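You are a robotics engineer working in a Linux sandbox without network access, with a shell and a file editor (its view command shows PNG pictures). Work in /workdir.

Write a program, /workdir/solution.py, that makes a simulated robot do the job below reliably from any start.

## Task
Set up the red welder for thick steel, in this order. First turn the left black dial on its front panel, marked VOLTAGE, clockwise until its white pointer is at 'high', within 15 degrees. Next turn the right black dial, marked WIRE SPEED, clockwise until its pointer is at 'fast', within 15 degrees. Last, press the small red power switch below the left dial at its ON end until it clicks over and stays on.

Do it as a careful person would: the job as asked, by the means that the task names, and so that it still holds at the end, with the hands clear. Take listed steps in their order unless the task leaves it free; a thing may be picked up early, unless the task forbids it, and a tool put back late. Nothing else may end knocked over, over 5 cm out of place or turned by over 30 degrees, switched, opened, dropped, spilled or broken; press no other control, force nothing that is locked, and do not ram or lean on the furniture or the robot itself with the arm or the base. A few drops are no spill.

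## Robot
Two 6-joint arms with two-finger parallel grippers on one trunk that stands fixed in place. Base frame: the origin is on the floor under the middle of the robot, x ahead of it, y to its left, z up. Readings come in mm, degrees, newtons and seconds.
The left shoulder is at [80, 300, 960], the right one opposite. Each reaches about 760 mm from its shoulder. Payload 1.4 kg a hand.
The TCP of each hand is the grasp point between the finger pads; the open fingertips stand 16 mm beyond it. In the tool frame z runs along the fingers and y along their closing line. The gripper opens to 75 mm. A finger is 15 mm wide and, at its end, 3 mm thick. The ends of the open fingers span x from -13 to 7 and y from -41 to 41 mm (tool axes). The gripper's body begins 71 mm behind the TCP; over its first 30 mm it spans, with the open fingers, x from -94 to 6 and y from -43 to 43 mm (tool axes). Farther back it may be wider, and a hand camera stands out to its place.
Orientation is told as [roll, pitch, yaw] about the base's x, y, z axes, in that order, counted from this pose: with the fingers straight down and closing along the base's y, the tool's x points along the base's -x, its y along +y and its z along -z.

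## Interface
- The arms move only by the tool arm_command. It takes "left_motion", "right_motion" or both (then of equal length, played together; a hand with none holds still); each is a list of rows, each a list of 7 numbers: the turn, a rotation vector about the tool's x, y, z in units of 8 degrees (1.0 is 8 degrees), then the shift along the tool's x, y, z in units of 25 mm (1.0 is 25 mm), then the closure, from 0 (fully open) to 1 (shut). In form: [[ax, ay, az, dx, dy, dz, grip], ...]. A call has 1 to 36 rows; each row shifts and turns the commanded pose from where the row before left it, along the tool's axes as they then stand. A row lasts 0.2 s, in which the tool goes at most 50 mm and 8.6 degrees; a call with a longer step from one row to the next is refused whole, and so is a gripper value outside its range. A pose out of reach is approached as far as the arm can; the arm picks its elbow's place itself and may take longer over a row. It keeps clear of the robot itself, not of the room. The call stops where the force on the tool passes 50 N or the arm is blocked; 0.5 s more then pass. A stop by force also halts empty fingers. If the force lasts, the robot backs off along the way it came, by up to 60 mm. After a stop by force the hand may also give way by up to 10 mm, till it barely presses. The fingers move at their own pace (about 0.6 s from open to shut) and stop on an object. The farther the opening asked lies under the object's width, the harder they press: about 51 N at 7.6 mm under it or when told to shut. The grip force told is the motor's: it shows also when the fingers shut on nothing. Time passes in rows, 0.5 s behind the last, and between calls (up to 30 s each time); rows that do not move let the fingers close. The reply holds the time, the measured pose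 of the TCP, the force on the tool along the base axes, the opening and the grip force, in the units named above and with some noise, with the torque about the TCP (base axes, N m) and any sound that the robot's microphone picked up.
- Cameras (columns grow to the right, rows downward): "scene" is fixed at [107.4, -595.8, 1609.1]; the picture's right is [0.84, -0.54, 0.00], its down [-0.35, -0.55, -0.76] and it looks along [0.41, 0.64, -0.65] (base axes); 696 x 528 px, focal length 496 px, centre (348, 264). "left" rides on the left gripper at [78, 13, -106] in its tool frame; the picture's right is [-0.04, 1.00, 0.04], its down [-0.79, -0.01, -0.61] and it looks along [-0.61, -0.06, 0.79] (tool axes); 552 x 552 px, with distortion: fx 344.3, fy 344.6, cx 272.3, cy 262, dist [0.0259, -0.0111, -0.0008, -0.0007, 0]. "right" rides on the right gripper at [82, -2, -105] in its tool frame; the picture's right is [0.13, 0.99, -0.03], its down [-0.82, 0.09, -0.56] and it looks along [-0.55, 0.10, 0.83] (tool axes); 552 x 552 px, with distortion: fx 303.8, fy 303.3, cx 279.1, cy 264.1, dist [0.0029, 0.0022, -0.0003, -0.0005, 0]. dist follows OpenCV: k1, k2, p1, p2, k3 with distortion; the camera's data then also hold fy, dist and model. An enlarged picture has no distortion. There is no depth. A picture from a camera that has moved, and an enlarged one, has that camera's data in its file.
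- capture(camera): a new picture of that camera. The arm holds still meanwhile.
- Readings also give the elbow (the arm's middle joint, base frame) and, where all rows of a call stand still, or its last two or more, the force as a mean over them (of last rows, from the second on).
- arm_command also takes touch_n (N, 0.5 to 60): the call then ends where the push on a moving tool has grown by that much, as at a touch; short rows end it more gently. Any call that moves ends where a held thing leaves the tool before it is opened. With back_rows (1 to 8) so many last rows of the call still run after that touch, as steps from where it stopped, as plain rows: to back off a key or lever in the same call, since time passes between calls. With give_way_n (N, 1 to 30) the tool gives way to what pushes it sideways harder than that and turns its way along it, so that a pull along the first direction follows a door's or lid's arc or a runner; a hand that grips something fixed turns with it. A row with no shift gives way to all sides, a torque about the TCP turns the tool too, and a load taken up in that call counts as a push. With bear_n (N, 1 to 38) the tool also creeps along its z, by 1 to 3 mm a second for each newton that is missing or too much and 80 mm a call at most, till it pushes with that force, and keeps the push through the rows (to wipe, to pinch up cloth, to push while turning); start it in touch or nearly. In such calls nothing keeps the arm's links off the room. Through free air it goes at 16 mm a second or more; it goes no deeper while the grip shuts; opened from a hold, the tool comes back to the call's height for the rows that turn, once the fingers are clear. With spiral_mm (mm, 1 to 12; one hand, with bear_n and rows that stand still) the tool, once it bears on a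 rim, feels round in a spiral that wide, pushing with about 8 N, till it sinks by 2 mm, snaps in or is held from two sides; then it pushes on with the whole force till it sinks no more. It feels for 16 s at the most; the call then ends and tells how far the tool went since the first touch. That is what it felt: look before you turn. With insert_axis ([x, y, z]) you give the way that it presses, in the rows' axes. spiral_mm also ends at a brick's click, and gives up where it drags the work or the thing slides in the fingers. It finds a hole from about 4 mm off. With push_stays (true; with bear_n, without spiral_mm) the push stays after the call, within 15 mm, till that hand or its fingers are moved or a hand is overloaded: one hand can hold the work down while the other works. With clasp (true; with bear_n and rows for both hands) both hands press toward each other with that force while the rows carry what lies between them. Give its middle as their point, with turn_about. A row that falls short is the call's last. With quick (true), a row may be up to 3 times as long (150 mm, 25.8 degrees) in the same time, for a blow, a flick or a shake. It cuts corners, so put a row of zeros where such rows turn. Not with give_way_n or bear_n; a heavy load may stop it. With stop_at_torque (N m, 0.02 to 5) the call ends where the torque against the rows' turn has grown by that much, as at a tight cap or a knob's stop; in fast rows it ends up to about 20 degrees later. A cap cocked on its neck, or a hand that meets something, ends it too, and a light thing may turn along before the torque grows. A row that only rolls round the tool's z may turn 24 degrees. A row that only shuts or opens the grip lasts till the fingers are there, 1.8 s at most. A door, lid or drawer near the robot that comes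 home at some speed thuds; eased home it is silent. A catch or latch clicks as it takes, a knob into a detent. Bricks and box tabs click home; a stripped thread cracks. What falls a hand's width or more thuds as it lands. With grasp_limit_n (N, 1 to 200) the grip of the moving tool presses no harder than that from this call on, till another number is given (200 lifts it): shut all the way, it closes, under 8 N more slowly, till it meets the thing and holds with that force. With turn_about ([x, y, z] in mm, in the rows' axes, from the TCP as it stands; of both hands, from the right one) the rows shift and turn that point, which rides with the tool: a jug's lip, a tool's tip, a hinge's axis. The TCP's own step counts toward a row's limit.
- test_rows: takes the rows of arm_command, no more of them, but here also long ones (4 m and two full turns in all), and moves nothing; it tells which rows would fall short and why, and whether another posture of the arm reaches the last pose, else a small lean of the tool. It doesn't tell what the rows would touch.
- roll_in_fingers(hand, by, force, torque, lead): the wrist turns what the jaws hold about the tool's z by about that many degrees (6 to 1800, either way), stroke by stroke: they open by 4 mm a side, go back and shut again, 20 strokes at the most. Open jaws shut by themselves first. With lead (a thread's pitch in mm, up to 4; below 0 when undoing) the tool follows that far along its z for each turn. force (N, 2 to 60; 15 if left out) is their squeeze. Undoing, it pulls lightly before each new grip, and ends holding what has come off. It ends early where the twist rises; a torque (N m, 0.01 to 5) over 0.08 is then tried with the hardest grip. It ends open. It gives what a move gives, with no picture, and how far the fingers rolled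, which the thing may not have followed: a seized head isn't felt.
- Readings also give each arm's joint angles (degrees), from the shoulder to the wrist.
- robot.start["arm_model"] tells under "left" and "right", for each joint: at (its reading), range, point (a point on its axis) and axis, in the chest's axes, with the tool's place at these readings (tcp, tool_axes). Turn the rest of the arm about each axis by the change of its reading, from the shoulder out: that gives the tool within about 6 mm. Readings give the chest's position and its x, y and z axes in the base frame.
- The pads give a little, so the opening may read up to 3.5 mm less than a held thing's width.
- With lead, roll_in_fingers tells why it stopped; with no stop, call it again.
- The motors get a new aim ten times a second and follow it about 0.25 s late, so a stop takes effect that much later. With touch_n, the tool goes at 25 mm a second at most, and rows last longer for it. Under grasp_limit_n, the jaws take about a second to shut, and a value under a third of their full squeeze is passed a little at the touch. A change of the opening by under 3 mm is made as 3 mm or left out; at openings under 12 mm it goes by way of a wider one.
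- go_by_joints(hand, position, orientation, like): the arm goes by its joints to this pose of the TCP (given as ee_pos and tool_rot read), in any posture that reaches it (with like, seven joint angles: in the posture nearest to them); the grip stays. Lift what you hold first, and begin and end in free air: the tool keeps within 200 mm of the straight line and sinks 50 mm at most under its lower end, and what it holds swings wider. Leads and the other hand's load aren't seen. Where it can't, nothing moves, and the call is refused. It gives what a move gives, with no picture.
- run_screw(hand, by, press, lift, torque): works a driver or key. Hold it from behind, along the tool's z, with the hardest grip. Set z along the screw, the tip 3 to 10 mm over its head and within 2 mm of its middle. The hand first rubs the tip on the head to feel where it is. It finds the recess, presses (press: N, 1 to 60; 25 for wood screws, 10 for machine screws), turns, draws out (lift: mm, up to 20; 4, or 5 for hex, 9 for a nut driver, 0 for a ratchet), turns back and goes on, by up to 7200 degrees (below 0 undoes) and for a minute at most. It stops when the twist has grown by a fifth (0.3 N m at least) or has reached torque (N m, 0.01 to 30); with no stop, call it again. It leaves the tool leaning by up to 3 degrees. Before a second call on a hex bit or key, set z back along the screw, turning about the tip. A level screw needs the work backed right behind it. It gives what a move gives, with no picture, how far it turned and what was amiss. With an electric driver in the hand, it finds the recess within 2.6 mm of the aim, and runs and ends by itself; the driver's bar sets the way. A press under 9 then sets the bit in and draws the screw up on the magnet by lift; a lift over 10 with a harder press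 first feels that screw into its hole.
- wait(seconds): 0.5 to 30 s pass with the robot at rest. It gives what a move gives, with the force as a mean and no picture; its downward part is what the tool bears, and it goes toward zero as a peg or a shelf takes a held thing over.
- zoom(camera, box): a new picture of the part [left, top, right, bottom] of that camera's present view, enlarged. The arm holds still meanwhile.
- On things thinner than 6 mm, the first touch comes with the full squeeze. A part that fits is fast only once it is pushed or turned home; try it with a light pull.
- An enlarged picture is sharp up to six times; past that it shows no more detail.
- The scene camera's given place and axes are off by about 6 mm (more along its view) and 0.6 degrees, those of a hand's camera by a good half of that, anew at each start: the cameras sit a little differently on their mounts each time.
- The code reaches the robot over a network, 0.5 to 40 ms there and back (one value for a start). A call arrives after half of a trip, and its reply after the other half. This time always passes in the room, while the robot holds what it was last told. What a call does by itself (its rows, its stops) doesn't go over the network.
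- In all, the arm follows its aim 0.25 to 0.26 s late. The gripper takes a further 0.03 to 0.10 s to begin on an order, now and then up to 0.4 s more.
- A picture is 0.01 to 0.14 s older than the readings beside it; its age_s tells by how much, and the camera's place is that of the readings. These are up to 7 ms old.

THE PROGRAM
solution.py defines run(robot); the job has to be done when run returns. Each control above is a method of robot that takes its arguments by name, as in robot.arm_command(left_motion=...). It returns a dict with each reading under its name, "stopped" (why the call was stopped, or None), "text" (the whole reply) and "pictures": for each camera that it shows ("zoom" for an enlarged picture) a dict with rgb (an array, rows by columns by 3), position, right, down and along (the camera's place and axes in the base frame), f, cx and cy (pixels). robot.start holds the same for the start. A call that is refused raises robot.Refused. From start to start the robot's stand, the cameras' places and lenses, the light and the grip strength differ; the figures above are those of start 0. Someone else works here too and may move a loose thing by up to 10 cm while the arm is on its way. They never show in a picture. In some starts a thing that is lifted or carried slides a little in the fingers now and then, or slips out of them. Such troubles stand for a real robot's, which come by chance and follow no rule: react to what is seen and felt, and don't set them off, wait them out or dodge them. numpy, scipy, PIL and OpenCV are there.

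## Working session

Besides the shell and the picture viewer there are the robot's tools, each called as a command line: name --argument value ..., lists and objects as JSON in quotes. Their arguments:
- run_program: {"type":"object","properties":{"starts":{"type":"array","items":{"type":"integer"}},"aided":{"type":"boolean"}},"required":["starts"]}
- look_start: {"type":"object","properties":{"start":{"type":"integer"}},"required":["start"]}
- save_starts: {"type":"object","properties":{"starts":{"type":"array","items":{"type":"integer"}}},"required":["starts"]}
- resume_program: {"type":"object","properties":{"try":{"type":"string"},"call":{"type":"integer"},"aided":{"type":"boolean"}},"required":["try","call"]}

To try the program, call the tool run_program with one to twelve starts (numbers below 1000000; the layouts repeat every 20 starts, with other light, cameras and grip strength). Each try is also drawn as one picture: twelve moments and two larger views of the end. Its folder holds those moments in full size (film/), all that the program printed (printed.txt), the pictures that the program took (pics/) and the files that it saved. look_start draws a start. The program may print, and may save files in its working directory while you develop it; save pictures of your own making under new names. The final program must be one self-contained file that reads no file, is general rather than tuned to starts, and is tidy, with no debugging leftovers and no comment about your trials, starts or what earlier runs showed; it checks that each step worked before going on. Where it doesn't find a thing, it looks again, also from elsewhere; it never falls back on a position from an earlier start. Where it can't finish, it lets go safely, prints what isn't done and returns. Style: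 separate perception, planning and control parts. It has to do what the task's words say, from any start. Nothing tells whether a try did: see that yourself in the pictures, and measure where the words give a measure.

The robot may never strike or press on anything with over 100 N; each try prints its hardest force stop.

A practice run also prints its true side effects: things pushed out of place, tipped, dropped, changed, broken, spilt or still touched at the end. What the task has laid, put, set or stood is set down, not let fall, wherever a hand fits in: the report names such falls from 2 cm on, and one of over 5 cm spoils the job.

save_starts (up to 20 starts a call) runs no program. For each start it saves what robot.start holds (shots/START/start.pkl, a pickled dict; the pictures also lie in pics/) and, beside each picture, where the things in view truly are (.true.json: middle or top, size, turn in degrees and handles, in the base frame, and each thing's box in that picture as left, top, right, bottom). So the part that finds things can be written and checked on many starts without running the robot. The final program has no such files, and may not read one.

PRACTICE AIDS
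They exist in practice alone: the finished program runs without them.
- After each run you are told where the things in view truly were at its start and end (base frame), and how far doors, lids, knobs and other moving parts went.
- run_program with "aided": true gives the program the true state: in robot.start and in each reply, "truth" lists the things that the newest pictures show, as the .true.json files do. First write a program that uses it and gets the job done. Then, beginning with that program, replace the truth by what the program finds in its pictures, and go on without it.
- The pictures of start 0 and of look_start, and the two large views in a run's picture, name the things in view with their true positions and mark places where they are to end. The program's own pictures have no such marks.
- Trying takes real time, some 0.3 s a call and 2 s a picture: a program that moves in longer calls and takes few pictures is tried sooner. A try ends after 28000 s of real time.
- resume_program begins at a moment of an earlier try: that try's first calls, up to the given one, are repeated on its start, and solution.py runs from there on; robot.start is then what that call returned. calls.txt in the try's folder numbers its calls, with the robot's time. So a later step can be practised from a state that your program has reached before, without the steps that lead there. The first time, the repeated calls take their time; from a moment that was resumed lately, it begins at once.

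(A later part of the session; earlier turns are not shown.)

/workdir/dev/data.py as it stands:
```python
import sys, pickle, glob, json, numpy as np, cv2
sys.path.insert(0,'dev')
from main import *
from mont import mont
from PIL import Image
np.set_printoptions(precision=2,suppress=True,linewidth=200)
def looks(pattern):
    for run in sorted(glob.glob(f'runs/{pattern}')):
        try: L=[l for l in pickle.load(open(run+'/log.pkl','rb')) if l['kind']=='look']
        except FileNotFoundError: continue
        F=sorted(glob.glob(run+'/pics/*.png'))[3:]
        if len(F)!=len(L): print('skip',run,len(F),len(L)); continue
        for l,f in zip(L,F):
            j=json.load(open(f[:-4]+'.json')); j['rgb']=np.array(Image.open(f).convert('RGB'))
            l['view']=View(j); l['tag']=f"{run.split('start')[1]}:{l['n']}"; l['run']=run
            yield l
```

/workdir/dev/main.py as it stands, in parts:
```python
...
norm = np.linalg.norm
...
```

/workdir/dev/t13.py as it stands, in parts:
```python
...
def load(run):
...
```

```bash
cd /workdir && python3 dev/summ.py 015; grep -E "PLAN|turn_dial|approach/slide|LOOK" runs/015_start300005/log.txt | sed -E 's/set_dial\/|turn_dial\///g; s/ mnt.*corr/ corr/; s/lamp.*\{/{/' | cut -c1-170 | sed -n 6,75p
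cat > solution.py <<'E'
def run(robot):
    print("\n".join(l for l in robot.start["text"].splitlines() if not l.startswith(("right_", "chest"))))
E
```

```text
015_start6525 grips l40 l40 l39 l40 l40 r40 | approaches 7 | looks 30 failed 1 | Fmax 18@29 sweep | ptr err -1.1..2.2 | pushes 6 [-59.1  83.6 -11. ] ['-13.1', '-15.2', '-9.7'] True
015_start300005 grips l40 l40 l39 l40 l39 r40 | approaches 7 | looks 30 failed 1 | Fmax 27@83 relax | ptr err -1.8..1.8 | pushes 6 [-59.6  83.8 -10.4] ['-9.9', '-22.9', '-9.2'] True
015_start412345 grips l40 l40 l38 l40 l40 r40 | approaches 7 | looks 30 failed 2 | Fmax 26@55 sweep | ptr err -0.9..2.2 | pushes 6 [-60.7  82.7 -11.1] ['-16.5', '-8.8', '-8.0'] True
20  LOOK l 18 s 1.051 dq [ 0.  -0.  -0.1 -1.3 -0.9  5.4] corr [0. 0. 0.] ptr [-29.9, 41.4] {'volt': -30.0, 'wire': 40.0, 'weld': -12.0} cpu 0.3
21  LOOK l 18 s 1.051 dq [ 0.  -0.  -0.1 -1.3 -0.9  5.4] corr [0. 0. 0.] ptr [-30.0, 41.4] {'volt': -30.0, 'wire': 40.0, 'weld': -12.0} cpu 0.1
   PLAN l VOLTAGE 120.2 cost 18.16 start 40 sweep 25 lean -35 depth 10.5
   PLAN r VOLTAGE 120.2 None
24  LOOK l 12 s 1.051 dq [ 0.  -0.  -0.1 -1.3 -0.9  5.4] corr [-0.1  0.4 -1.5] ptr [-31.8, 40.2] {'volt': -30.0, 'wire': 40.0, 'weld': -12.0} cpu 0.1
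28 68.2 set_grip l tip [-54.2  -5.4 -17. ] lag [  4.1  -0.2 -13. ] -1.1 F [5.9, -1.4, 3.3] Mx -0.14 op 40.5 52.1 el 20.0 
29 69.2 sweep l tip [-52.7  -5.7 -17.6] lag [ 0.3  0.4 -4.5] -1.9 F [9.9, -3.1, 5.7] Mx -0.15 op 40.5 51.8 el 21.5 
30 70.9 sweep l tip [-52.6  -5.4 -17.2] lag [-0.2  0.2 -4.3] 1.0 F [5.9, -0.9, 0.3] Mx -0.18 op 40.5 51.7 el 21.1 {'heard': 'click'}
31 71.7 relax l tip [-52.5  -5.8 -16.9] lag [-0.4 -0.  -0.4] -0.0 F [-1.6, 0.8, -1.4] Mx -0.01 op 40.5 51.5 el 19.2 
32 73.0 set_grip l tip [-52.7  -5.3 -16.5] lag [-0.8 -0.2  0.1] 0.1 F [0.0, -0.4, 0.4] Mx -0.01 op 75.1 0.0 el 19.1 
33 74.8 withdraw l tip [-52.7   3.4 -51.3] lag [-5.1 -0.2  8.9] 0.4 F [8.3, -2.8, 1.7] Mx -0.02 op 75.1 0.1 el 55.9 
34  LOOK l 16 s 1.051 dq [ 0.  -0.  -0.1 -1.3 -0.9  5.4] corr [-3.2  1.3  0. ] ptr [-0.3, 38.8] {'volt': 0.1, 'wire': 40.0, 'weld': -12.0} cpu 0.1
   PLAN l VOLTAGE 90.4 cost 17.16 start 40 sweep 25 lean -35 depth 10.5
   PLAN r VOLTAGE 90.4 None
37  LOOK l 10 s 1.051 dq [ 0.  -0.  -0.1 -1.3 -0.9  5.4] corr [-0.3 -0.6 -1.8] ptr [0.1, 40.4] {'volt': 0.1, 'wire': 40.0, 'weld': -12.0} cpu 0.1
41 82.6 set_grip l tip [-56.3  -2.1 -16.7] lag [ 2.5 -1.4 -6.8] -0.4 F [-6.0, 2.6, 0.7] Mx 0.0 op 40.1 51.9 el 24.0 
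42 83.3 sweep l tip [-55.2  -2.5 -17.5] lag [ 0.4 -1.7 -0.8] -0.3 F [1.4, 0.1, 0.2] Mx 0.08 op 40.1 51.9 el 24.0 
43 85.0 sweep l tip [-55.5  -3.6 -17.3] lag [ 0.4 -2.5 -2.7] -0.2 F [-7.4, 2.9, -1.7] Mx -0.04 op 40.1 52.6 el 23.3 
44 85.8 relax l tip [-55.7  -3.6 -17.8] lag [ 0.7 -0.2 -0.3] -1.2 F [-21.2, 8.9, -4.2] Mx -0.06 op 40.1 52.1 el 22.2 
45 87.1 set_grip l tip [-56.3  -8.9 -17.6] lag [ 0.4 -0.8 -5.5] -0.8 F [-2.7, 0.5, 0.3] Mx 0.07 op 75.1 0.0 el 19.5 
46 88.9 withdraw l tip [-56.4   0.6 -52.2] lag [-4.1 -0.3  9.6] 0.2 F [14.0, -5.7, 1.7] Mx 0.01 op 75.1 0.1 el 55.6 
47  LOOK l 16 s 1.051 dq [ 0.  -0.  -0.1 -1.3 -0.9  5.4] corr [-3.1  0.8  0.4] ptr [25.0, 39.9] {'volt': 24.5, 'wire': 40.0, 'weld': -12.0} cpu 0.1
   PLAN l VOLTAGE 65.2 cost 16.16 start 40 sweep 25 lean -35 depth 10.5
   PLAN r VOLTAGE 65.2 None
50  LOOK l 10 s 1.051 dq [ 0.  -0.  -0.1 -1.3 -0.9  5.4] corr [ 0.1 -0.3 -2. ] ptr [25.4, 40.4] {'volt': 24.5, 'wire': 40.0, 'weld': -12.0} cpu 0.1
54 96.7 set_grip l tip [-55.9  -4.3 -16.6] lag [  3.1  -2.1 -10.7] -0.6 F [-4.7, 1.3, -0.1] Mx -0.08 op 38.8 51.4 el 20.6 
55 97.6 sweep l tip [-53.5  -4.1 -18. ] lag [ 1.  -0.1 -2.7] -1.1 F [9.3, -2.5, 4.4] Mx -0.14 op 38.8 52.1 el 22.5 
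56 99.4 sweep l tip [-53.2  -4.6 -17.2] lag [-0.1 -0.3 -3.3] 1.6 F [9.9, -4.0, 1.6] Mx -0.17 op 38.8 52.3 el 23.1 
57 100.1 relax l tip [-53.3  -4.5 -16.8] lag [-0.4 -0.1  0. ] -0.3 F [-11.8, 5.2, -3.3] Mx -0.08 op 38.8 52.4 el 21.8 
58 101.5 set_grip l tip [-53.6  -8.6 -17.6] lag [ 0.4 -0.4 -4.2] -0.5 F [-5.0, 1.9, 0.2] Mx 0.0 op 74.5 0.1 el 20.7 
59 103.2 withdraw l tip [-54.5   1.2 -52. ] lag [-4.3 -1.1 10.1] 0.4 F [10.2, -4.0, 0.7] Mx 0.01 op 74.5 0.0 el 56.2 
60  LOOK l 16 s 1.051 dq [ 0.  -0.  -0.1 -1.3 -0.9  5.4] corr [-3.4  1.4  0.3] ptr [46.0, 41.3] {'volt': 45.4, 'wire': 40.0, 'weld': -12.0} cpu 0.1
   PLAN l VOLTAGE 44.1 cost 15.16 start 40 sweep 25 lean -35 depth 10.5
   PLAN r VOLTAGE 44.1 None
63  LOOK l 10 s 1.051 dq [ 0.  -0.  -0.1 -1.3 -0.9  5.4] corr [ 0.4  0.1 -1.9] ptr [46.8, 40.5] {'volt': 45.4, 'wire': 40.0, 'weld': -12.0} cpu 0.1
67 111.3 set_grip l tip [-56.2  -2.8 -15.6] lag [ 2.3 -1.  -7.7] 0.2 F [-11.1, 2.6, -0.7] Mx -0.07 op 40.5 52.6 el 20.1 
68 112.1 sweep l tip [-55.3  -3.  -16.5] lag [-0.6 -1.9 -1.4] 0.1 F [-4.4, 2.0, -0.5] Mx -0.09 op 40.5 52.2 el 21.4 
69 113.9 sweep l tip [-54.1  -3.8 -16.6] lag [-0.7 -1.4 -2.7] 1.2 F [3.1, -0.9, 0.4] Mx -0.13 op 40.5 52.6 el 22.4 
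70 114.6 relax l tip [-54.9  -4.  -16. ] lag [-0.7 -0.9 -0.1] 0.4 F [10.7, -4.3, 2.6] Mx 0.01 op 40.5 51.5 el 22.6 
71 115.9 set_grip l tip [-54.9  -2.5 -16. ] lag [-0.7 -0.8  1.4] 0.5 F [-1.6, 1.6, -1.0] Mx -0.06 op 75.1 0.0 el 22.5 
72 117.7 withdraw l tip [-53.6   6.2 -51.6] lag [-4.7  1.1  8.8] 0.0 F [8.7, -3.1, 2.1] Mx 0.03 op 75.1 0.0 el 56.5 
73  LOOK l 16 s 1.051 dq [ 0.  -0.  -0.1 -1.3 -0.9  5.4] corr [-3.2  1.5  0.4] ptr [69.1, 39.8] {'volt': 67.3, 'wire': 40.0, 'weld': -12.0} cpu 0.1
   PLAN l VOLTAGE 21.1 cost 13.38 start 44 sweep 21 lean -40 depth 12.0
   PLAN r VOLTAGE 21.1 None
76  LOOK l 11 s 1.051 dq [ 0.  -0.  -0.1 -1.3 -0.9  5.4] corr [-0.1 -0.2 -1.8] ptr [69.1, 40.3] {'volt': 67.3, 'wire': 40.0, 'weld': -12.0} cpu 0.1
80 125.2 set_grip l tip [-56.2  -4.1 -14.8] lag [  2.7  -0.8 -11. ] -0.7 F [-0.4, -0.1, 2.2] Mx -0.09 op 38.8 52.4 el 21.5 
81 126.3 sweep l tip [-54.   -4.3 -16.1] lag [ 0.1 -1.2 -2.4] -0.6 F [9.5, -2.8, 4.3] Mx 0.0 op 38.8 52.3 el 22.3 
82 127.8 sweep l tip [-53.7  -4.6 -15.3] lag [-0.8 -1.5 -3.3] 0.0 F [-9.2, 3.8, -2.8] Mx -0.07 op 38.8 51.6 el 21.0 
83 128.6 relax l tip [-53.9  -1.9 -14.2] lag [-1.  -0.2  2.4] -0.9 F [-24.1, 10.3, -4.3] Mx -0.03 op 38.8 52.3 el 18.3 
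84 130.1 set_grip l tip [-54.2  -6.9 -15.4] lag [ 0.2 -0.4 -2.6] -0.7 F [-0.8, 1.4, 1.0] Mx 0.08 op 74.8 0.0 el 18.4 {'heard': 'click'}
85 131.9 withdraw l tip [-54.4   1.5 -51.8] lag [-4.5 -0.3  8.6] 0.3 F [10.2, -4.0, 1.5] Mx -0.02 op 74.8 0.0 el 56.9 
86  LOOK l 16 s 1.051 dq [ 0.  -0.  -0.1 -1.3 -0.9  5.4] corr [-3.3  1.4 -0. ] ptr [91.6, 38.4] {'volt': 90.0, 'wire': 40.0, 'weld': -12.0} cpu 0.1
88  LOOK l 18 s 1.051 dq [ 0.  -0.  -0.1 -1.3 -0.9  5.4] corr [0. 0. 0.] ptr [91.3, 41.1] {'volt': 90.0, 'wire': 40.0, 'weld': -12.0} cpu 0.1
   PLAN l WIRE SPEED 76.0 None
   PLAN r WIRE SPEED 76.0 cost 3.18 start -36 sweep 76 lean -15 depth 15.6
92  LOOK r 19 s 1.000 dq [ 0.   0.   0.   0.5 -0.4  0.7] corr [0. 0. 0.] ptr [90.9, 41.4] {'volt': 90.0, 'wire': 40.0, 'weld': -12.0} cpu 0.2
94  LOOK r 19 s 1.054 dq [ 0.   0.2  0.1  0.3 -0.1  0.8] corr [0. 0. 0.] ptr [91.1, 41.1] {'volt': 90.0, 'wire': 40.0, 'weld': -12.0} cpu 0.2
96  LOOK r 19 s 1.040 dq [ 0.   0.4  0.2  0.3 -0.2  0.6] corr [0. 0. 0.] ptr [91.3, 41.0] {'volt': 90.0, 'wire': 40.0, 'weld': -12.0} cpu 0.2
98  LOOK r 9 s 1.053 dq [0.  0.3 0.2 0.7 0.  0.7] corr [0. 0. 0.] ptr [91.4, 41.2] {'volt': 90.0, 'wire': 40.0, 'weld': -12.0} cpu 0.2
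100  LOOK r 20 s 1.051 dq [-0.   0.4  0.2  0.3 -0.   0.6] corr [0. 0. 0.] ptr [91.2, 40.9] {'volt': 90.0, 'wire': 40.0, 'weld': -12.0} cpu 0.3
102  LOOK r 13 s 1.047 dq [ 0.   0.5  0.3 -0.  -0.1  0.6] corr [0. 0. 0.] ptr [91.3, 40.7] {'volt': 90.0, 'wire': 40.0, 'weld': -12.0} cpu 0.3
104  LOOK r 12 s 1.047 dq [-0.   0.5  0.3 -0.1 -0.3  0.5] corr [0. 0. 0.] ptr [91.0, 41.3] {'volt': 90.0, 'wire': 40.0, 'weld': -12.0} cpu 0.3
   PLAN l WIRE SPEED 76.0 None
   PLAN r WIRE SPEED 76.0 cost 3.22 start -41 sweep 76 lean -20 depth 15.6
107  LOOK r 11 s 1.047 dq [-0.   0.5  0.3 -0.1 -0.3  0.5] corr [-2.   0.5 -0.7] ptr [None, 41.4] {'volt': 90.0, 'wire': 40.0, 'weld': -12.0} cpu 0.1
111 171.5 set_grip r tip [ 55.3  -0.8 -10. ] lag [ 2.2  0.6 -7.8] -0.1 F [-11.1, -3.4, -0.7] Mx 0.05 op 40.1 51.5 el 44.1 
112 172.2 sweep r tip [ 55.4  -1.6 -10.1] lag [-0.9  0.3 -1.7] -0.1 F [0.8, 0.8, 0.3] Mx -0.04 op 40.1 52.1 el 44.1 
113 176.0 sweep r tip [ 56.4  -1.4 -11.2] lag [ 0.3  1.4 -1.3] 0.7 F [0.4, 0.6, 0.3] Mx -0.14 op 40.1 51.6 el 38.5 
114 176.7 relax r tip [ 56.4  -0.9 -10.9] lag [-0.3  0.   0.5] -0.0 F [-12.7, -5.6, -0.7] Mx 0.02 op 40.1 52.3 el 38.2 
115 178.9 set_grip r tip [ 56.2  -1.1 -11. ] lag [-0.2 -0.2  0.3] -0.0 F [-0.6, -0.2, 0.1] Mx -0.02 op 75.1 0.0 el 38.2 
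```

resume_program --try "014_start300005" --call 55

```text
start 300005: the program ran to its end; ended at 98 s after 0 calls; force stops 0; side effects: volt dial is still touched; picture: runs/016_start300005/film.png
truly, at the start (base frame, mm): voltage dial middle [756.0, 15.0, 1191.0], turned to -30.0 degrees (shut -90.0, open 90.0); wire speed dial middle [757.0, -102.0, 1191.0], turned to 40.0 degrees (shut -120.0, open 120.0); welder power switch middle [764.0, 20.0, 1090.0], turned to -12.0 degrees (shut -12.0, open 12.0); vice screw bar middle [396.0, -278.0, 980.0], turned to -0.0 degrees (shut 0.0, open 200.0); vice jaw middle [475.0, -278.0, 1006.0], slid to -0.0 (shut 0.0, open 85.0); earth lead middle [473.0, 139.0, 726.0]; magnetic earth clamp middle [652.0, 258.0, 967.0], turned -90.0 degrees
truly, at the end (base frame, mm): voltage dial middle [756.0, 15.0, 1191.0], turned to 20.6 degrees (shut -90.0, open 90.0); wire speed dial middle [757.0, -102.0, 1191.0], turned to 40.0 degrees (shut -120.0, open 120.0); welder power switch middle [764.0, 20.0, 1090.0], turned to -12.0 degrees (shut -12.0, open 12.0); vice screw bar middle [396.0, -278.0, 980.0], turned to -0.0 degrees (shut 0.0, open 200.0); vice jaw middle [475.0, -278.0, 1006.0], slid to -0.0 (shut 0.0, open 85.0); lid middle [796.0, -315.0, 1115.0], turned 153.0 degrees; spray can middle [796.0, -315.0, 1026.0], turned 153.0 degrees; short steel tube middle [775.0, 371.0, 995.0], turned -51.0 degrees; gas valve middle [1021.0, -211.0, 1361.0], turned to 0.0 degrees (shut 0.0, open 180.0); gas hose middle [1103.0, -204.0, 1281.0]
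truly, parts that move: voltage dial turns from -90 (shut) to 90 (open) degrees: -30 at the start, -31.7 to 23.3 on the way, 20.6 at the end; wire speed dial turns from -120 (shut) to 120 (open) degrees: 40 at the start, 40 to 40 on the way, 40 at the end; welder power switch turns from -12 (shut) to 12 (open) degrees: -12 at the start, -12 to -12 on the way, -12 at the end; vice screw bar turns from 0 (shut) to 200 (open) degrees: -0 at the start, -0 to -0 on the way, -0 at the end; vice jaw slides from 0 (shut) to 85 (open) mm: -0 at the start, -0 to -0 on the way, -0 at the end; gas valve turns from 0 (shut) to 180 (open) degrees: 0 at the start, 0 to 0 on the way, 0 at the end
t: 98.5
left_ee_pos: [748.2, 20.5, 1185.1]
left_tool_rot: [124.5, -32.4, -136.9]
left_contact_force: [19.9, -8.1, 5.3]
left_wrist_torque: [-0.16, -0.15, 0.48]
left_opening: 38.8
left_gripper_force: 51.8
left_joint angles: [24.3, 70.6, 0.0, 22.7, -31.9, 87.9, -51.3]
left_elbow: [305.0, 189.0, 1048.1]
left joints allow a turn about the tool's z of: [20.0, -80.0]
```

resume_program --try "014_start300005" --call 56

```text
start 300005: the program ran to its end; ended at 100 s after 0 calls; force stops 1, the hardest at 69 N; side effects: volt dial is still touched; picture: runs/017_start300005/film.png
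truly, at the start (base frame, mm): voltage dial middle [756.0, 15.0, 1191.0], turned to -30.0 degrees (shut -90.0, open 90.0); wire speed dial middle [757.0, -102.0, 1191.0], turned to 40.0 degrees (shut -120.0, open 120.0); welder power switch middle [764.0, 20.0, 1090.0], turned to -12.0 degrees (shut -12.0, open 12.0); vice screw bar middle [396.0, -278.0, 980.0], turned to -0.0 degrees (shut 0.0, open 200.0); vice jaw middle [475.0, -278.0, 1006.0], slid to -0.0 (shut 0.0, open 85.0); earth lead middle [473.0, 139.0, 726.0]; magnetic earth clamp middle [652.0, 258.0, 967.0], turned -90.0 degrees
truly, at the end (base frame, mm): voltage dial middle [756.0, 15.0, 1191.0], turned to 37.3 degrees (shut -90.0, open 90.0); wire speed dial middle [757.0, -102.0, 1191.0], turned to 40.0 degrees (shut -120.0, open 120.0); welder power switch middle [764.0, 20.0, 1090.0], turned to -12.0 degrees (shut -12.0, open 12.0); wire spool door middle [977.0, 84.0, 1180.0], turned to 0.0 degrees (shut 0.0, open 90.0); vice screw bar middle [396.0, -278.0, 980.0], turned to -0.0 degrees (shut 0.0, open 200.0); vice jaw middle [475.0, -278.0, 1006.0], slid to -0.0 (shut 0.0, open 85.0); magnetic earth clamp middle [652.0, 258.0, 967.0], turned -90.0 degrees; lid middle [796.0, -315.0, 1115.0], turned 153.0 degrees; spray can middle [796.0, -315.0, 1026.0], turned 153.0 degrees; short steel tube middle [775.0, 371.0, 995.0], turned -51.0 degrees; gas valve middle [1021.0, -211.0, 1361.0], turned to 0.0 degrees (shut 0.0, open 180.0); gas hose middle [1103.0, -204.0, 1281.0]
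truly, parts that move: voltage dial turns from -90 (shut) to 90 (open) degrees: -30 at the start, -30 to 37.3 on the way, 37.3 at the end; wire speed dial turns from -120 (shut) to 120 (open) degrees: 40 at the start, 40 to 40 on the way, 40 at the end; welder power switch turns from -12 (shut) to 12 (open) degrees: -12 at the start, -12 to -12 on the way, -12 at the end; vice screw bar turns from 0 (shut) to 200 (open) degrees: -0 at the start, -0 to -0 on the way, -0 at the end; vice jaw slides from 0 (shut) to 85 (open) mm: -0 at the start, -0 to -0 on the way, -0 at the end; wire spool door turns from 0 (shut) to 90 (open) degrees: 0 at the start, 0 to 0 on the way, 0 at the end; gas valve turns from 0 (shut) to 180 (open) degrees: 0 at the start, 0 to 0 on the way, 0 at the end
t: 100.0
left_ee_pos: [750.3, 23.8, 1187.0]
left_tool_rot: [111.3, -20.4, -131.0]
left_contact_force: [26.3, -10.5, 7.3]
left_wrist_torque: [-0.03, 0.0, 0.35]
left_opening: 38.8
left_gripper_force: 51.8
left_joint angles: [22.6, 65.5, 0.0, 26.6, -22.3, 80.0, -64.5]
left_elbow: [300.0, 200.0, 1069.1]
left joints allow a turn about the tool's z of: [50.0, -50.0]
stops so far: 1, the hardest at 69 N
stopped in row 6 (left hand): the force on the tool passed its limit at 69 N (the readings are from after the stop); the commanded pose is now the measured one
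```

resume_program --try "014_start300005" --call 57

```text
start 300005: the program ran to its end; ended at 101 s after 0 calls; force stops 1, the hardest at 69 N; side effects: volt dial is still touched; picture: runs/018_start300005/film.png
truly, at the start (base frame, mm): voltage dial middle [756.0, 15.0, 1191.0], turned to -30.0 degrees (shut -90.0, open 90.0); wire speed dial middle [757.0, -102.0, 1191.0], turned to 40.0 degrees (shut -120.0, open 120.0); welder power switch middle [764.0, 20.0, 1090.0], turned to -12.0 degrees (shut -12.0, open 12.0); vice screw bar middle [396.0, -278.0, 980.0], turned to -0.0 degrees (shut 0.0, open 200.0); vice jaw middle [475.0, -278.0, 1006.0], slid to -0.0 (shut 0.0, open 85.0); earth lead middle [473.0, 139.0, 726.0]; magnetic earth clamp middle [652.0, 258.0, 967.0], turned -90.0 degrees
truly, at the end (base frame, mm): voltage dial middle [756.0, 15.0, 1191.0], turned to 37.1 degrees (shut -90.0, open 90.0); wire speed dial middle [757.0, -102.0, 1191.0], turned to 40.0 degrees (shut -120.0, open 120.0); welder power switch middle [764.0, 20.0, 1090.0], turned to -12.0 degrees (shut -12.0, open 12.0); wire spool door middle [977.0, 84.0, 1180.0], turned to 0.0 degrees (shut 0.0, open 90.0); vice screw bar middle [396.0, -278.0, 980.0], turned to -0.0 degrees (shut 0.0, open 200.0); vice jaw middle [475.0, -278.0, 1006.0], slid to -0.0 (shut 0.0, open 85.0); magnetic earth clamp middle [652.0, 258.0, 967.0], turned -90.0 degrees; lid middle [796.0, -315.0, 1115.0], turned 153.0 degrees; spray can middle [796.0, -315.0, 1026.0], turned 153.0 degrees; short steel tube middle [775.0, 371.0, 995.0], turned -51.0 degrees; gas valve middle [1021.0, -211.0, 1361.0], turned to 0.0 degrees (shut 0.0, open 180.0); gas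 hose middle [1103.0, -204.0, 1281.0]
truly, parts that move: voltage dial turns from -90 (shut) to 90 (open) degrees: -30 at the start, -30 to 37.3 on the way, 37.1 at the end; wire speed dial turns from -120 (shut) to 120 (open) degrees: 40 at the start, 40 to 40 on the way, 40 at the end; welder power switch turns from -12 (shut) to 12 (open) degrees: -12 at the start, -12 to -12 on the way, -12 at the end; vice screw bar turns from 0 (shut) to 200 (open) degrees: -0 at the start, -0 to -0 on the way, -0 at the end; vice jaw slides from 0 (shut) to 85 (open) mm: -0 at the start, -0 to -0 on the way, -0 at the end; wire spool door turns from 0 (shut) to 90 (open) degrees: 0 at the start, 0 to 0 on the way, 0 at the end; gas valve turns from 0 (shut) to 180 (open) degrees: 0 at the start, 0 to 0 on the way, 0 at the end
t: 100.9
left_ee_pos: [749.9, 21.5, 1187.1]
left_tool_rot: [111.5, -20.6, -131.2]
left_contact_force: [14.9, -6.1, 3.8]
left_wrist_torque: [0.08, 0.18, 0.26]
left_opening: 38.8
left_gripper_force: 51.8
left_joint angles: [22.8, 66.0, 0.0, 25.6, -22.0, 80.1, -64.3]
left_elbow: [301.0, 199.0, 1067.1]
left joints allow a turn about the tool's z of: [50.0, -40.0]
stops so far: 1, the hardest at 69 N
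```

resume_program --try "014_start300005" --call 58

```text
start 300005: the program ran to its end; ended at 102 s after 0 calls; force stops 1, the hardest at 69 N; side effects: volt dial is still touched; picture: runs/019_start300005/film.png
truly, at the start (base frame, mm): voltage dial middle [756.0, 15.0, 1191.0], turned to -30.0 degrees (shut -90.0, open 90.0); wire speed dial middle [757.0, -102.0, 1191.0], turned to 40.0 degrees (shut -120.0, open 120.0); welder power switch middle [764.0, 20.0, 1090.0], turned to -12.0 degrees (shut -12.0, open 12.0); vice screw bar middle [396.0, -278.0, 980.0], turned to -0.0 degrees (shut 0.0, open 200.0); vice jaw middle [475.0, -278.0, 1006.0], slid to -0.0 (shut 0.0, open 85.0); earth lead middle [473.0, 139.0, 726.0]; magnetic earth clamp middle [652.0, 258.0, 967.0], turned -90.0 degrees
truly, at the end (base frame, mm): voltage dial middle [756.0, 15.0, 1191.0], turned to 44.6 degrees (shut -90.0, open 90.0); wire speed dial middle [757.0, -102.0, 1191.0], turned to 40.0 degrees (shut -120.0, open 120.0); welder power switch middle [764.0, 20.0, 1090.0], turned to -12.0 degrees (shut -12.0, open 12.0); wire spool door middle [977.0, 84.0, 1180.0], turned to 0.0 degrees (shut 0.0, open 90.0); vice screw bar middle [396.0, -278.0, 980.0], turned to -0.0 degrees (shut 0.0, open 200.0); vice jaw middle [475.0, -278.0, 1006.0], slid to -0.0 (shut 0.0, open 85.0); magnetic earth clamp middle [652.0, 258.0, 967.0], turned -90.0 degrees; lid middle [796.0, -315.0, 1115.0], turned 153.0 degrees; spray can middle [796.0, -315.0, 1026.0], turned 153.0 degrees; short steel tube middle [775.0, 371.0, 995.0], turned -51.0 degrees; gas valve middle [1021.0, -211.0, 1361.0], turned to 0.0 degrees (shut 0.0, open 180.0); gas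 hose middle [1103.0, -204.0, 1281.0]
truly, parts that move: voltage dial turns from -90 (shut) to 90 (open) degrees: -30 at the start, -30 to 44.6 on the way, 44.6 at the end; wire speed dial turns from -120 (shut) to 120 (open) degrees: 40 at the start, 40 to 40 on the way, 40 at the end; welder power switch turns from -12 (shut) to 12 (open) degrees: -12 at the start, -12 to -12 on the way, -12 at the end; vice screw bar turns from 0 (shut) to 200 (open) degrees: -0 at the start, -0 to -0 on the way, -0 at the end; vice jaw slides from 0 (shut) to 85 (open) mm: -0 at the start, -0 to -0 on the way, -0 at the end; wire spool door turns from 0 (shut) to 90 (open) degrees: 0 at the start, 0 to 0 on the way, 0 at the end; gas valve turns from 0 (shut) to 180 (open) degrees: 0 at the start, 0 to 0 on the way, 0 at the end
t: 101.8
left_ee_pos: [749.1, 21.2, 1189.1]
left_tool_rot: [106.1, -14.7, -129.8]
left_contact_force: [-8.7, 4.3, -2.5]
left_wrist_torque: [-0.12, -0.44, -0.14]
left_opening: 38.8
left_gripper_force: 51.8
left_joint angles: [22.3, 65.3, 0.0, 23.6, -14.8, 77.3, -71.1]
left_elbow: [300.0, 201.0, 1070.1]
left joints allow a turn about the tool's z of: [40.0, -20.0]
stops so far: 1, the hardest at 69 N
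```

resume_program --try "014_start300005" --call 69

```text
start 300005: the program ran to its end; ended at 113 s after 0 calls; force stops 1, the hardest at 69 N; side effects: volt dial is still touched; picture: runs/020_start300005/film.png
truly, at the start (base frame, mm): voltage dial middle [756.0, 15.0, 1191.0], turned to -30.0 degrees (shut -90.0, open 90.0); wire speed dial middle [757.0, -102.0, 1191.0], turned to 40.0 degrees (shut -120.0, open 120.0); welder power switch middle [764.0, 20.0, 1090.0], turned to -12.0 degrees (shut -12.0, open 12.0); vice screw bar middle [396.0, -278.0, 980.0], turned to -0.0 degrees (shut 0.0, open 200.0); vice jaw middle [475.0, -278.0, 1006.0], slid to -0.0 (shut 0.0, open 85.0); earth lead middle [473.0, 139.0, 726.0]; magnetic earth clamp middle [652.0, 258.0, 967.0], turned -90.0 degrees
truly, at the end (base frame, mm): voltage dial middle [756.0, 15.0, 1191.0], turned to 43.9 degrees (shut -90.0, open 90.0); wire speed dial middle [757.0, -102.0, 1191.0], turned to 40.0 degrees (shut -120.0, open 120.0); welder power switch middle [764.0, 20.0, 1090.0], turned to -12.0 degrees (shut -12.0, open 12.0); wire spool door middle [977.0, 84.0, 1180.0], turned to 0.0 degrees (shut 0.0, open 90.0); vice screw bar middle [396.0, -278.0, 980.0], turned to -0.0 degrees (shut 0.0, open 200.0); vice jaw middle [475.0, -278.0, 1006.0], slid to -0.0 (shut 0.0, open 85.0); lid middle [796.0, -315.0, 1115.0], turned 153.0 degrees; spray can middle [796.0, -315.0, 1026.0], turned 153.0 degrees; short steel tube middle [775.0, 371.0, 995.0], turned -51.0 degrees; gas valve middle [1021.0, -211.0, 1361.0], turned to 0.0 degrees (shut 0.0, open 180.0); gas hose middle [1103.0, -204.0, 1281.0]
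truly, parts that move: voltage dial turns from -90 (shut) to 90 (open) degrees: -30 at the start, -30 to 44.6 on the way, 43.9 at the end; wire speed dial turns from -120 (shut) to 120 (open) degrees: 40 at the start, 40 to 40 on the way, 40 at the end; welder power switch turns from -12 (shut) to 12 (open) degrees: -12 at the start, -12 to -12 on the way, -12 at the end; vice screw bar turns from 0 (shut) to 200 (open) degrees: -0 at the start, -0 to -0 on the way, -0 at the end; vice jaw slides from 0 (shut) to 85 (open) mm: -0 at the start, -0 to -0 on the way, -0 at the end; wire spool door turns from 0 (shut) to 90 (open) degrees: 0 at the start, 0 to 0 on the way, 0 at the end; gas valve turns from 0 (shut) to 180 (open) degrees: 0 at the start, 0 to 0 on the way, 0 at the end
t: 113.3
left_ee_pos: [748.4, 20.2, 1188.1]
left_tool_rot: [123.9, -31.9, -136.5]
left_contact_force: [12.9, -5.4, 6.9]
left_mean force: [8.45, -4.19, 4.61]
left_wrist_torque: [-0.08, 0.17, 0.8]
left_opening: 40.5
left_gripper_force: 52.3
left_joint angles: [24.3, 71.9, 0.0, 19.2, -29.3, 87.6, -51.8]
left_elbow: [306.9, 188.9, 1041.8]
left joints allow a turn about the tool's z of: [0.0, -70.0]
stops so far: 1, the hardest at 69 N
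```

resume_program --try "014_start300005" --call 70

```text
start 300005: the program ran to its end; ended at 114 s after 0 calls; force stops 0; side effects: volt dial is still touched; picture: runs/021_start300005/film.png
truly, at the start (base frame, mm): voltage dial middle [756.0, 15.0, 1191.0], turned to -30.0 degrees (shut -90.0, open 90.0); wire speed dial middle [757.0, -102.0, 1191.0], turned to 40.0 degrees (shut -120.0, open 120.0); welder power switch middle [764.0, 20.0, 1090.0], turned to -12.0 degrees (shut -12.0, open 12.0); vice screw bar middle [396.0, -278.0, 980.0], turned to -0.0 degrees (shut 0.0, open 200.0); vice jaw middle [475.0, -278.0, 1006.0], slid to -0.0 (shut 0.0, open 85.0); earth lead middle [473.0, 139.0, 726.0]; magnetic earth clamp middle [652.0, 258.0, 967.0], turned -90.0 degrees
truly, at the end (base frame, mm): voltage dial middle [756.0, 15.0, 1191.0], turned to 44.8 degrees (shut -90.0, open 90.0); wire speed dial middle [757.0, -102.0, 1191.0], turned to 40.0 degrees (shut -120.0, open 120.0); welder power switch middle [764.0, 20.0, 1090.0], turned to -12.0 degrees (shut -12.0, open 12.0); wire spool door middle [977.0, 84.0, 1180.0], turned to 0.0 degrees (shut 0.0, open 90.0); vice screw bar middle [396.0, -278.0, 980.0], turned to -0.0 degrees (shut 0.0, open 200.0); vice jaw middle [475.0, -278.0, 1006.0], slid to -0.0 (shut 0.0, open 85.0); lid middle [796.0, -315.0, 1115.0], turned 153.0 degrees; spray can middle [796.0, -315.0, 1026.0], turned 153.0 degrees; short steel tube middle [775.0, 371.0, 995.0], turned -51.0 degrees; gas valve middle [1021.0, -211.0, 1361.0], turned to 0.0 degrees (shut 0.0, open 180.0); gas hose middle [1103.0, -204.0, 1281.0]
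truly, parts that move: voltage dial turns from -90 (shut) to 90 (open) degrees: -30 at the start, -30 to 44.8 on the way, 44.8 at the end; wire speed dial turns from -120 (shut) to 120 (open) degrees: 40 at the start, 40 to 40 on the way, 40 at the end; welder power switch turns from -12 (shut) to 12 (open) degrees: -12 at the start, -12 to -12 on the way, -12 at the end; vice screw bar turns from 0 (shut) to 200 (open) degrees: -0 at the start, -0 to -0 on the way, -0 at the end; vice jaw slides from 0 (shut) to 85 (open) mm: -0 at the start, -0 to -0 on the way, -0 at the end; wire spool door turns from 0 (shut) to 90 (open) degrees: 0 at the start, 0 to 0 on the way, 0 at the end; gas valve turns from 0 (shut) to 180 (open) degrees: 0 at the start, 0 to 0 on the way, 0 at the end
t: 114.3
left_ee_pos: [747.7, 18.4, 1188.2]
left_tool_rot: [123.2, -31.5, -136.2]
left_contact_force: [9.0, -3.4, 6.6]
left_wrist_torque: [-0.09, -0.6, 0.84]
left_opening: 40.5
left_gripper_force: 51.8
left_joint angles: [24.4, 71.4, 0.0, 19.9, -29.2, 87.3, -52.4]
left_elbow: [306.0, 189.0, 1044.1]
left joints allow a turn about the tool's z of: [10.0, -70.0]
stops so far: 1, the hardest at 69 N
```

resume_program --try "014_start300005" --call 71

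```text
start 300005: the program ran to its end; ended at 115 s after 0 calls; force stops 1, the hardest at 82 N; side effects: volt dial is still touched; picture: runs/022_start300005/film.png
truly, at the start (base frame, mm): voltage dial middle [756.0, 15.0, 1191.0], turned to -30.0 degrees (shut -90.0, open 90.0); wire speed dial middle [757.0, -102.0, 1191.0], turned to 40.0 degrees (shut -120.0, open 120.0); welder power switch middle [764.0, 20.0, 1090.0], turned to -12.0 degrees (shut -12.0, open 12.0); vice screw bar middle [396.0, -278.0, 980.0], turned to -0.0 degrees (shut 0.0, open 200.0); vice jaw middle [475.0, -278.0, 1006.0], slid to -0.0 (shut 0.0, open 85.0); earth lead middle [473.0, 139.0, 726.0]; magnetic earth clamp middle [652.0, 258.0, 967.0], turned -90.0 degrees
truly, at the end (base frame, mm): voltage dial middle [756.0, 15.0, 1191.0], turned to 50.0 degrees (shut -90.0, open 90.0); wire speed dial middle [757.0, -102.0, 1191.0], turned to 40.0 degrees (shut -120.0, open 120.0); welder power switch middle [764.0, 20.0, 1090.0], turned to -12.0 degrees (shut -12.0, open 12.0); wire spool door middle [977.0, 84.0, 1180.0], turned to 0.0 degrees (shut 0.0, open 90.0); vice screw bar middle [396.0, -278.0, 980.0], turned to -0.0 degrees (shut 0.0, open 200.0); vice jaw middle [475.0, -278.0, 1006.0], slid to -0.0 (shut 0.0, open 85.0); magnetic earth clamp middle [652.0, 258.0, 967.0], turned -90.0 degrees; lid middle [796.0, -315.0, 1115.0], turned 153.0 degrees; spray can middle [796.0, -315.0, 1026.0], turned 153.0 degrees; short steel tube middle [775.0, 371.0, 995.0], turned -51.0 degrees; gas valve middle [1021.0, -211.0, 1361.0], turned to 0.0 degrees (shut 0.0, open 180.0); gas hose middle [1103.0, -204.0, 1281.0]
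truly, parts that move: voltage dial turns from -90 (shut) to 90 (open) degrees: -30 at the start, -30 to 50 on the way, 50 at the end; wire speed dial turns from -120 (shut) to 120 (open) degrees: 40 at the start, 40 to 40 on the way, 40 at the end; welder power switch turns from -12 (shut) to 12 (open) degrees: -12 at the start, -12 to -12 on the way, -12 at the end; vice screw bar turns from 0 (shut) to 200 (open) degrees: -0 at the start, -0 to -0 on the way, -0 at the end; vice jaw slides from 0 (shut) to 85 (open) mm: -0 at the start, -0 to -0 on the way, -0 at the end; wire spool door turns from 0 (shut) to 90 (open) degrees: 0 at the start, 0 to 0 on the way, 0 at the end; gas valve turns from 0 (shut) to 180 (open) degrees: 0 at the start, 0 to 0 on the way, 0 at the end
t: 115.3
left_ee_pos: [748.8, 19.6, 1189.0]
left_tool_rot: [118.6, -28.0, -133.8]
left_contact_force: [15.0, -6.4, 5.0]
left_wrist_torque: [-0.09, -0.55, 0.79]
left_opening: 40.5
left_gripper_force: 51.8
left_joint angles: [23.8, 69.3, 0.0, 22.0, -26.4, 84.9, -56.4]
left_elbow: [304.0, 192.0, 1053.1]
left joints allow a turn about the tool's z of: [20.0, -60.0]
stops so far: 2, the hardest at 82 N
stopped in row 3 (left hand): the force on the tool passed its limit at 82 N (the readings are from after the stop); the commanded pose is now the measured one
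```

resume_program --try "014_start300005" --call 72

```text
start 300005: the program ran to its end; ended at 117 s after 0 calls; force stops 2, the hardest at 137 N; side effects: volt dial is still touched; picture: runs/023_start300005/film.png
truly, at the start (base frame, mm): voltage dial middle [756.0, 15.0, 1191.0], turned to -30.0 degrees (shut -90.0, open 90.0); wire speed dial middle [757.0, -102.0, 1191.0], turned to 40.0 degrees (shut -120.0, open 120.0); welder power switch middle [764.0, 20.0, 1090.0], turned to -12.0 degrees (shut -12.0, open 12.0); vice screw bar middle [396.0, -278.0, 980.0], turned to -0.0 degrees (shut 0.0, open 200.0); vice jaw middle [475.0, -278.0, 1006.0], slid to -0.0 (shut 0.0, open 85.0); earth lead middle [473.0, 139.0, 726.0]; magnetic earth clamp middle [652.0, 258.0, 967.0], turned -90.0 degrees
truly, at the end (base frame, mm): voltage dial middle [756.0, 15.0, 1191.0], turned to 47.3 degrees (shut -90.0, open 90.0); wire speed dial middle [757.0, -102.0, 1191.0], turned to 40.0 degrees (shut -120.0, open 120.0); welder power switch middle [764.0, 20.0, 1090.0], turned to -12.0 degrees (shut -12.0, open 12.0); wire spool door middle [977.0, 84.0, 1180.0], turned to 0.0 degrees (shut 0.0, open 90.0); vice screw bar middle [396.0, -278.0, 980.0], turned to -0.0 degrees (shut 0.0, open 200.0); vice jaw middle [475.0, -278.0, 1006.0], slid to -0.0 (shut 0.0, open 85.0); magnetic earth clamp middle [652.0, 258.0, 967.0], turned -90.0 degrees; lid middle [796.0, -315.0, 1115.0], turned 153.0 degrees; spray can middle [796.0, -315.0, 1026.0], turned 153.0 degrees; short steel tube middle [775.0, 371.0, 995.0], turned -51.0 degrees; gas valve middle [1021.0, -211.0, 1361.0], turned to 0.0 degrees (shut 0.0, open 180.0);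 gas hose middle [1103.0, -204.0, 1281.0]
truly, parts that move: voltage dial turns from -90 (shut) to 90 (open) degrees: -30 at the start, -30 to 50 on the way, 47.3 at the end; wire speed dial turns from -120 (shut) to 120 (open) degrees: 40 at the start, 40 to 40 on the way, 40 at the end; welder power switch turns from -12 (shut) to 12 (open) degrees: -12 at the start, -12 to -12 on the way, -12 at the end; vice screw bar turns from 0 (shut) to 200 (open) degrees: -0 at the start, -0 to -0 on the way, -0 at the end; vice jaw slides from 0 (shut) to 85 (open) mm: -0 at the start, -0 to -0 on the way, -0 at the end; wire spool door turns from 0 (shut) to 90 (open) degrees: 0 at the start, 0 to 0 on the way, 0 at the end; gas valve turns from 0 (shut) to 180 (open) degrees: 0 at the start, 0 to 0 on the way, 0 at the end
t: 116.6
left_ee_pos: [749.5, 19.4, 1185.4]
left_tool_rot: [116.7, -29.1, -134.1]
left_contact_force: [-17.7, 8.1, -2.6]
left_wrist_torque: [0.15, 0.22, -0.71]
left_opening: 40.8
left_gripper_force: 51.8
left_joint angles: [23.5, 67.8, 0.0, 23.9, -25.0, 83.7, -55.4]
left_elbow: [302.0, 195.0, 1060.1]
left joints allow a turn about the tool's z of: [40.0, -80.0]
stops so far: 3, the hardest at 137 N
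stopped in row 1 (left hand): the force on the tool passed its limit at 137 N (the readings are from after the stop); the commanded pose is now the measured one
```

```bash
cd /workdir && cat > solution.py <<'E'
import numpy as np
def run(robot):
    def do(tag, rows, **k):
        r = robot.arm_command(left_motion=rows, **k)
        print(tag, r['left_ee_pos'], 'F', r['left_contact_force'], 'el', r['left_joint angles'][3], 'op', r['left_opening'], r['left_gripper_force'], [l[:90] for l in r['text'].splitlines() if l.startswith('stopped') or 'reach' in l])
        return r
    for limit in (12, 18, 26):
        do(f'grip {limit}', [[0,0,0,0,0,0,1]]*3, grasp_limit_n=limit)
        for dz in (-1.5, -1.5, 3, 1.5, -4.5, 3):
            do(f'   dz {dz}', [[0,0,0,0,0,dz/25,1]])
        do('open', [[0,0,0,0,0,0,0]]*3)
E
```

```text
(no output)
```

resume_program --try "014_start300005" --call 68

```text
start 300005: the program ran to its end; ended at 144 s after 24 calls; force stops 3, the hardest at 125 N; side effects: the hand isn't clear of volt dial; picture: runs/024_start300005/film.png
truly, at the start (base frame, mm): voltage dial middle [756.0, 15.0, 1191.0], turned to -30.0 degrees (shut -90.0, open 90.0); wire speed dial middle [757.0, -102.0, 1191.0], turned to 40.0 degrees (shut -120.0, open 120.0); welder power switch middle [764.0, 20.0, 1090.0], turned to -12.0 degrees (shut -12.0, open 12.0); vice screw bar middle [396.0, -278.0, 980.0], turned to -0.0 degrees (shut 0.0, open 200.0); vice jaw middle [475.0, -278.0, 1006.0], slid to -0.0 (shut 0.0, open 85.0); earth lead middle [473.0, 139.0, 726.0]; magnetic earth clamp middle [652.0, 258.0, 967.0], turned -90.0 degrees
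truly, at the end (base frame, mm): voltage dial middle [756.0, 15.0, 1191.0], turned to 0.2 degrees (shut -90.0, open 90.0); wire speed dial middle [757.0, -102.0, 1191.0], turned to 40.0 degrees (shut -120.0, open 120.0); welder power switch middle [764.0, 20.0, 1090.0], turned to -12.0 degrees (shut -12.0, open 12.0); wire spool door middle [977.0, 84.0, 1180.0], turned to 0.0 degrees (shut 0.0, open 90.0); vice screw bar middle [396.0, -278.0, 980.0], turned to -0.0 degrees (shut 0.0, open 200.0); vice jaw middle [475.0, -278.0, 1006.0], slid to -0.0 (shut 0.0, open 85.0); short steel tube middle [775.0, 371.0, 995.0], turned -51.0 degrees; lid middle [796.0, -315.0, 1115.0], turned 153.0 degrees; spray can middle [796.0, -315.0, 1026.0], turned 153.0 degrees; gas valve middle [1021.0, -211.0, 1361.0], turned to 0.0 degrees (shut 0.0, open 180.0)
truly, parts that move: voltage dial turns from -90 (shut) to 90 (open) degrees: -30 at the start, -30 to 44.6 on the way, 0.2 at the end; wire speed dial turns from -120 (shut) to 120 (open) degrees: 40 at the start, 40 to 40 on the way, 40 at the end; welder power switch turns from -12 (shut) to 12 (open) degrees: -12 at the start, -12 to -12 on the way, -12 at the end; vice screw bar turns from 0 (shut) to 200 (open) degrees: -0 at the start, -0 to -0 on the way, -0 at the end; vice jaw slides from 0 (shut) to 85 (open) mm: -0 at the start, -0 to -0 on the way, -0 at the end; wire spool door turns from 0 (shut) to 90 (open) degrees: 0 at the start, 0 to 0 on the way, 0 at the end; gas valve turns from 0 (shut) to 180 (open) degrees: 0 at the start, 0 to 0 on the way, 0 at the end
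grip 12 [751.2, 22.6, 1182.3] F [5.9, -1.9, 1.9] el 18.7 op 39.1 12.1 []
   dz -1.5 [751.4, 23.7, 1180.2] F [15.6, -6.3, 5.2] el 23.2 op 38.8 10.4 []
   dz -1.5 [751.4, 24.3, 1178.1] F [17.4, -6.8, 5.5] el 25.4 op 38.8 9.3 []
   dz 3 [751.8, 23.0, 1179.0] F [-20.3, 8.6, -5.0] el 20.6 op 38.8 10.2 []
   dz 1.5 [751.7, 23.0, 1179.4] F [-15.3, 7.0, -4.1] el 20.7 op 38.8 10.1 []
   dz -4.5 [751.3, 24.5, 1177.9] F [21.2, -8.2, 4.9] el 25.0 op 38.8 10.0 []
   dz 3 [752.3, 23.8, 1177.6] F [-15.5, 6.5, 0.1] el 18.4 op 38.8 10.8 []
open [754.7, 21.4, 1170.3] F [-3.3, 0.6, -0.7] el 19.0 op 74.8 0.1 []
grip 18 [753.4, 25.2, 1177.3] F [-4.8, 2.6, -1.0] el 18.1 op 37.1 15.3 []
   dz -1.5 [753.2, 26.0, 1177.3] F [9.9, -2.6, 3.2] el 21.4 op 35.7 15.0 []
   dz -1.5 [753.6, 27.3, 1174.0] F [13.5, -3.5, 3.2] el 24.9 op 33.7 14.4 []
   dz 3 [754.7, 26.8, 1170.4] F [-16.8, 7.6, -2.2] el 17.9 op 33.7 15.0 []
   dz 1.5 [755.8, 27.7, 1168.0] F [-12.8, 4.7, -10.8] el 17.3 op 33.7 15.1 []
   dz -4.5 [755.7, 32.5, 1167.8] F [9.1, -3.8, -0.5] el 26.7 op 18.4 11.2 ['stopped in row 1 (left hand): the held thing left the tool; the commanded pose is now the ']
   dz 3 [757.0, 32.9, 1166.5] F [10.3, -3.9, 0.0] el 22.9 op 10.9 2.3 ['stopped in row 1 (left hand): the force on the tool passed its limit at 125 N (the reading']
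open [752.2, 53.8, 1179.5] F [11.4, -4.2, 1.8] el 23.5 op 62.6 0.1 ['stopped in row 1 (left hand): the force on the tool passed its limit at 75 N (the readings']
grip 26 [753.7, 48.7, 1170.0] F [5.6, -2.3, 0.0] el 29.0 op 0.0 0.1 []
   dz -1.5 [754.2, 48.2, 1165.2] F [-5.3, 2.8, -2.0] el 30.4 op 0.0 0.1 []
   dz -1.5 [752.6, 47.8, 1164.2] F [-8.8, 3.4, -1.1] el 32.3 op 0.0 0.0 []
   dz 3 [748.8, 50.8, 1186.6] F [-6.4, 2.8, -0.5] el 28.7 op 0.0 0.0 []
   dz 1.5 [749.8, 49.6, 1186.8] F [-6.3, 2.7, 0.0] el 26.7 op 0.0 0.0 []
   dz -4.5 [753.1, 48.4, 1163.0] F [16.1, -5.9, -0.5] el 31.8 op 0.0 0.0 []
   dz 3 [751.6, 48.8, 1173.9] F [-4.1, 2.0, -0.3] el 30.1 op 0.0 0.0 []
open [750.7, 49.5, 1180.7] F [4.2, -1.8, 0.2] el 28.6 op 74.8 0.0 []
```

```bash
cd /workdir && cat dev/t19.py; python3 dev/t19.py 015 2>&1 | tail -20; python3 - <<'E'
import pickle,glob,numpy as np
np.set_printoptions(precision=1,suppress=True,linewidth=200)
for d in sorted(glob.glob('/workdir/runs/008_*')+glob.glob('/workdir/runs/01[025]_*')):
    M=[l for l in pickle.load(open(d+'/log.pkl','rb')) if l['kind']=='move']
    out=[]
    for a,b in zip(M,M[1:]):
        if b['who'].endswith('turn_dial/set_grip') and b['rows'][0][6]==1:
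            h=a['hand']; p=np.array(a['reply'][h+'_ee_pos']); u=p-[80,300 if h=='left' else -300,960]; u/=np.linalg.norm(u)
            out.append('%s el%.0f ax%.1f'%(h[0],a['reply'][h+'_joint angles'][3],(a['cmd'][:3,3]-p)@u))
    P=[m for m in M if 'push_till' in m['who']]
    print(d.split('/')[-1],out,'press el',P[-1]['reply'][P[-1]['hand']+'_joint angles'][3])
E
```

```text
from data import *
np.set_printoptions(precision=1)
for run in sorted(sum((glob.glob(f'runs/{p}_*') for p in sys.argv[1:]),[])):
  i=int(run.split('start')[1])
  try: st=pickle.load(open(f'shots/{i}/start.pkl','rb'))
  except FileNotFoundError: continue
  for h in ('left','right'):
    k=Kinematics(st,h); D=[]
    for m in [l for l in pickle.load(open(run+'/log.pkl','rb')) if l['kind']=='move' and l['hand']==h]:
        r=m['reply']
        if r['stopped'] or 'reach' in r['text']: break
        if m['who'].split('/')[-1] in('travel','withdraw','rise','creep'):
            T=pose(Rotation.from_euler('xyz',r[h+'_tool_rot'],degrees=True).as_matrix(),r[h+'_ee_pos'])@FINGERS_DOWN
            D.append((m['cmd'],k.inverse(T)))
    if len(D)<9: continue
    p0=shift(st[h+'_ee_pos'])
    def res(x): 
        E=p0@motion(x[:6])@inv(p0)
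        return np.r_[np.concatenate([(k.inverse(E@c)-q-np.r_[0,x[6:9],0,0])/[.3,.6,.6,.6,.5,.5] for c,q in D]),x[3:6]/3,x[6:9]/1]
    s=least_squares(res,np.zeros(9))
    print(run[5:],h[0],len(D),'rot0',st[h+'_tool_rot'],'E',s.x[:3],s.x[3:6],'sag',s.x[6:],'rms %.2f -> %.2f'%(np.std(res(np.zeros(9))),np.std(s.fun)))
008_start12 ['l el64 ax0.5', 'l el39 ax1.4'] press el 61.5
008_start15 ['l el70 ax1.4', 'l el70 ax1.9', 'l el39 ax-0.5'] press el 61.6
008_start19 ['l el90 ax1.8', 'l el62 ax1.7'] press el 82.2
008_start22 ['l el70 ax2.1', 'r el107 ax1.9'] press el 89.7
008_start25 ['l el20 ax1.0', 'l el21 ax1.3', 'l el25 ax1.1', 'l el22 ax0.7', 'l el18 ax0.8', 'r el40 ax0.8'] press el 44.6
008_start3 ['l el72 ax0.1', 'r el76 ax1.7'] press el 63.2
008_start33 ['l el80 ax1.3', 'r el109 ax1.7'] press el 89.5
008_start6 ['l el81 ax1.6', 'l el53 ax1.7'] press el 72.7
010_start1 ['l el72 ax1.3', 'l el51 ax1.8'] press el 63.2
010_start10 ['r el83 ax1.1', 'r el97 ax1.7'] press el 78.6
010_start14 ['l el99 ax2.8', 'l el72 ax2.9'] press el 89.8
010_start16 ['l el86 ax1.3', 'l el56 ax2.6'] press el 78.4
010_start17 ['l el78 ax1.5', 'r el71 ax1.7'] press el 68.7
010_start35 ['l el71 ax1.0', 'l el42 ax0.1'] press el 58.8
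010_start4 ['l el78 ax1.8', 'r el65 ax1.2'] press el 69.7
010_start7 ['l el76 ax1.4', 'r el79 ax0.4'] press el 58.6
012_start20 ['l el68 ax2.0', 'r el62 ax1.0'] press el 50.6
012_start26 ['l el81 ax0.6', 'l el54 ax0.9'] press el 67.9
012_start29 ['l el65 ax1.3', 'r el99 ax2.5'] press el 72.9
012_start31 ['l el32 ax0.9', 'l el32 ax-0.6', 'r el54 ax2.1'] press el 43.1
015_start300005 ['l el21 ax0.7', 'l el24 ax0.4', 'l el23 ax0.9', 'l el21 ax0.5', 'l el24 ax-0.0', 'r el45 ax0.3'] press el 44.6
015_start412345 ['l el22 ax-0.0', 'l el21 ax0.3', 'l el19 ax-1.3', 'l el20 ax0.1', 'l el17 ax0.3', 'r el40 ax1.2'] press el 44.5
015_start6525 ['l el23 ax1.7', 'l el22 ax0.6', 'l el21 ax-0.5', 'l el20 ax0.1', 'l el21 ax0.1', 'r el42 ax1.1'] press el 44.1
```

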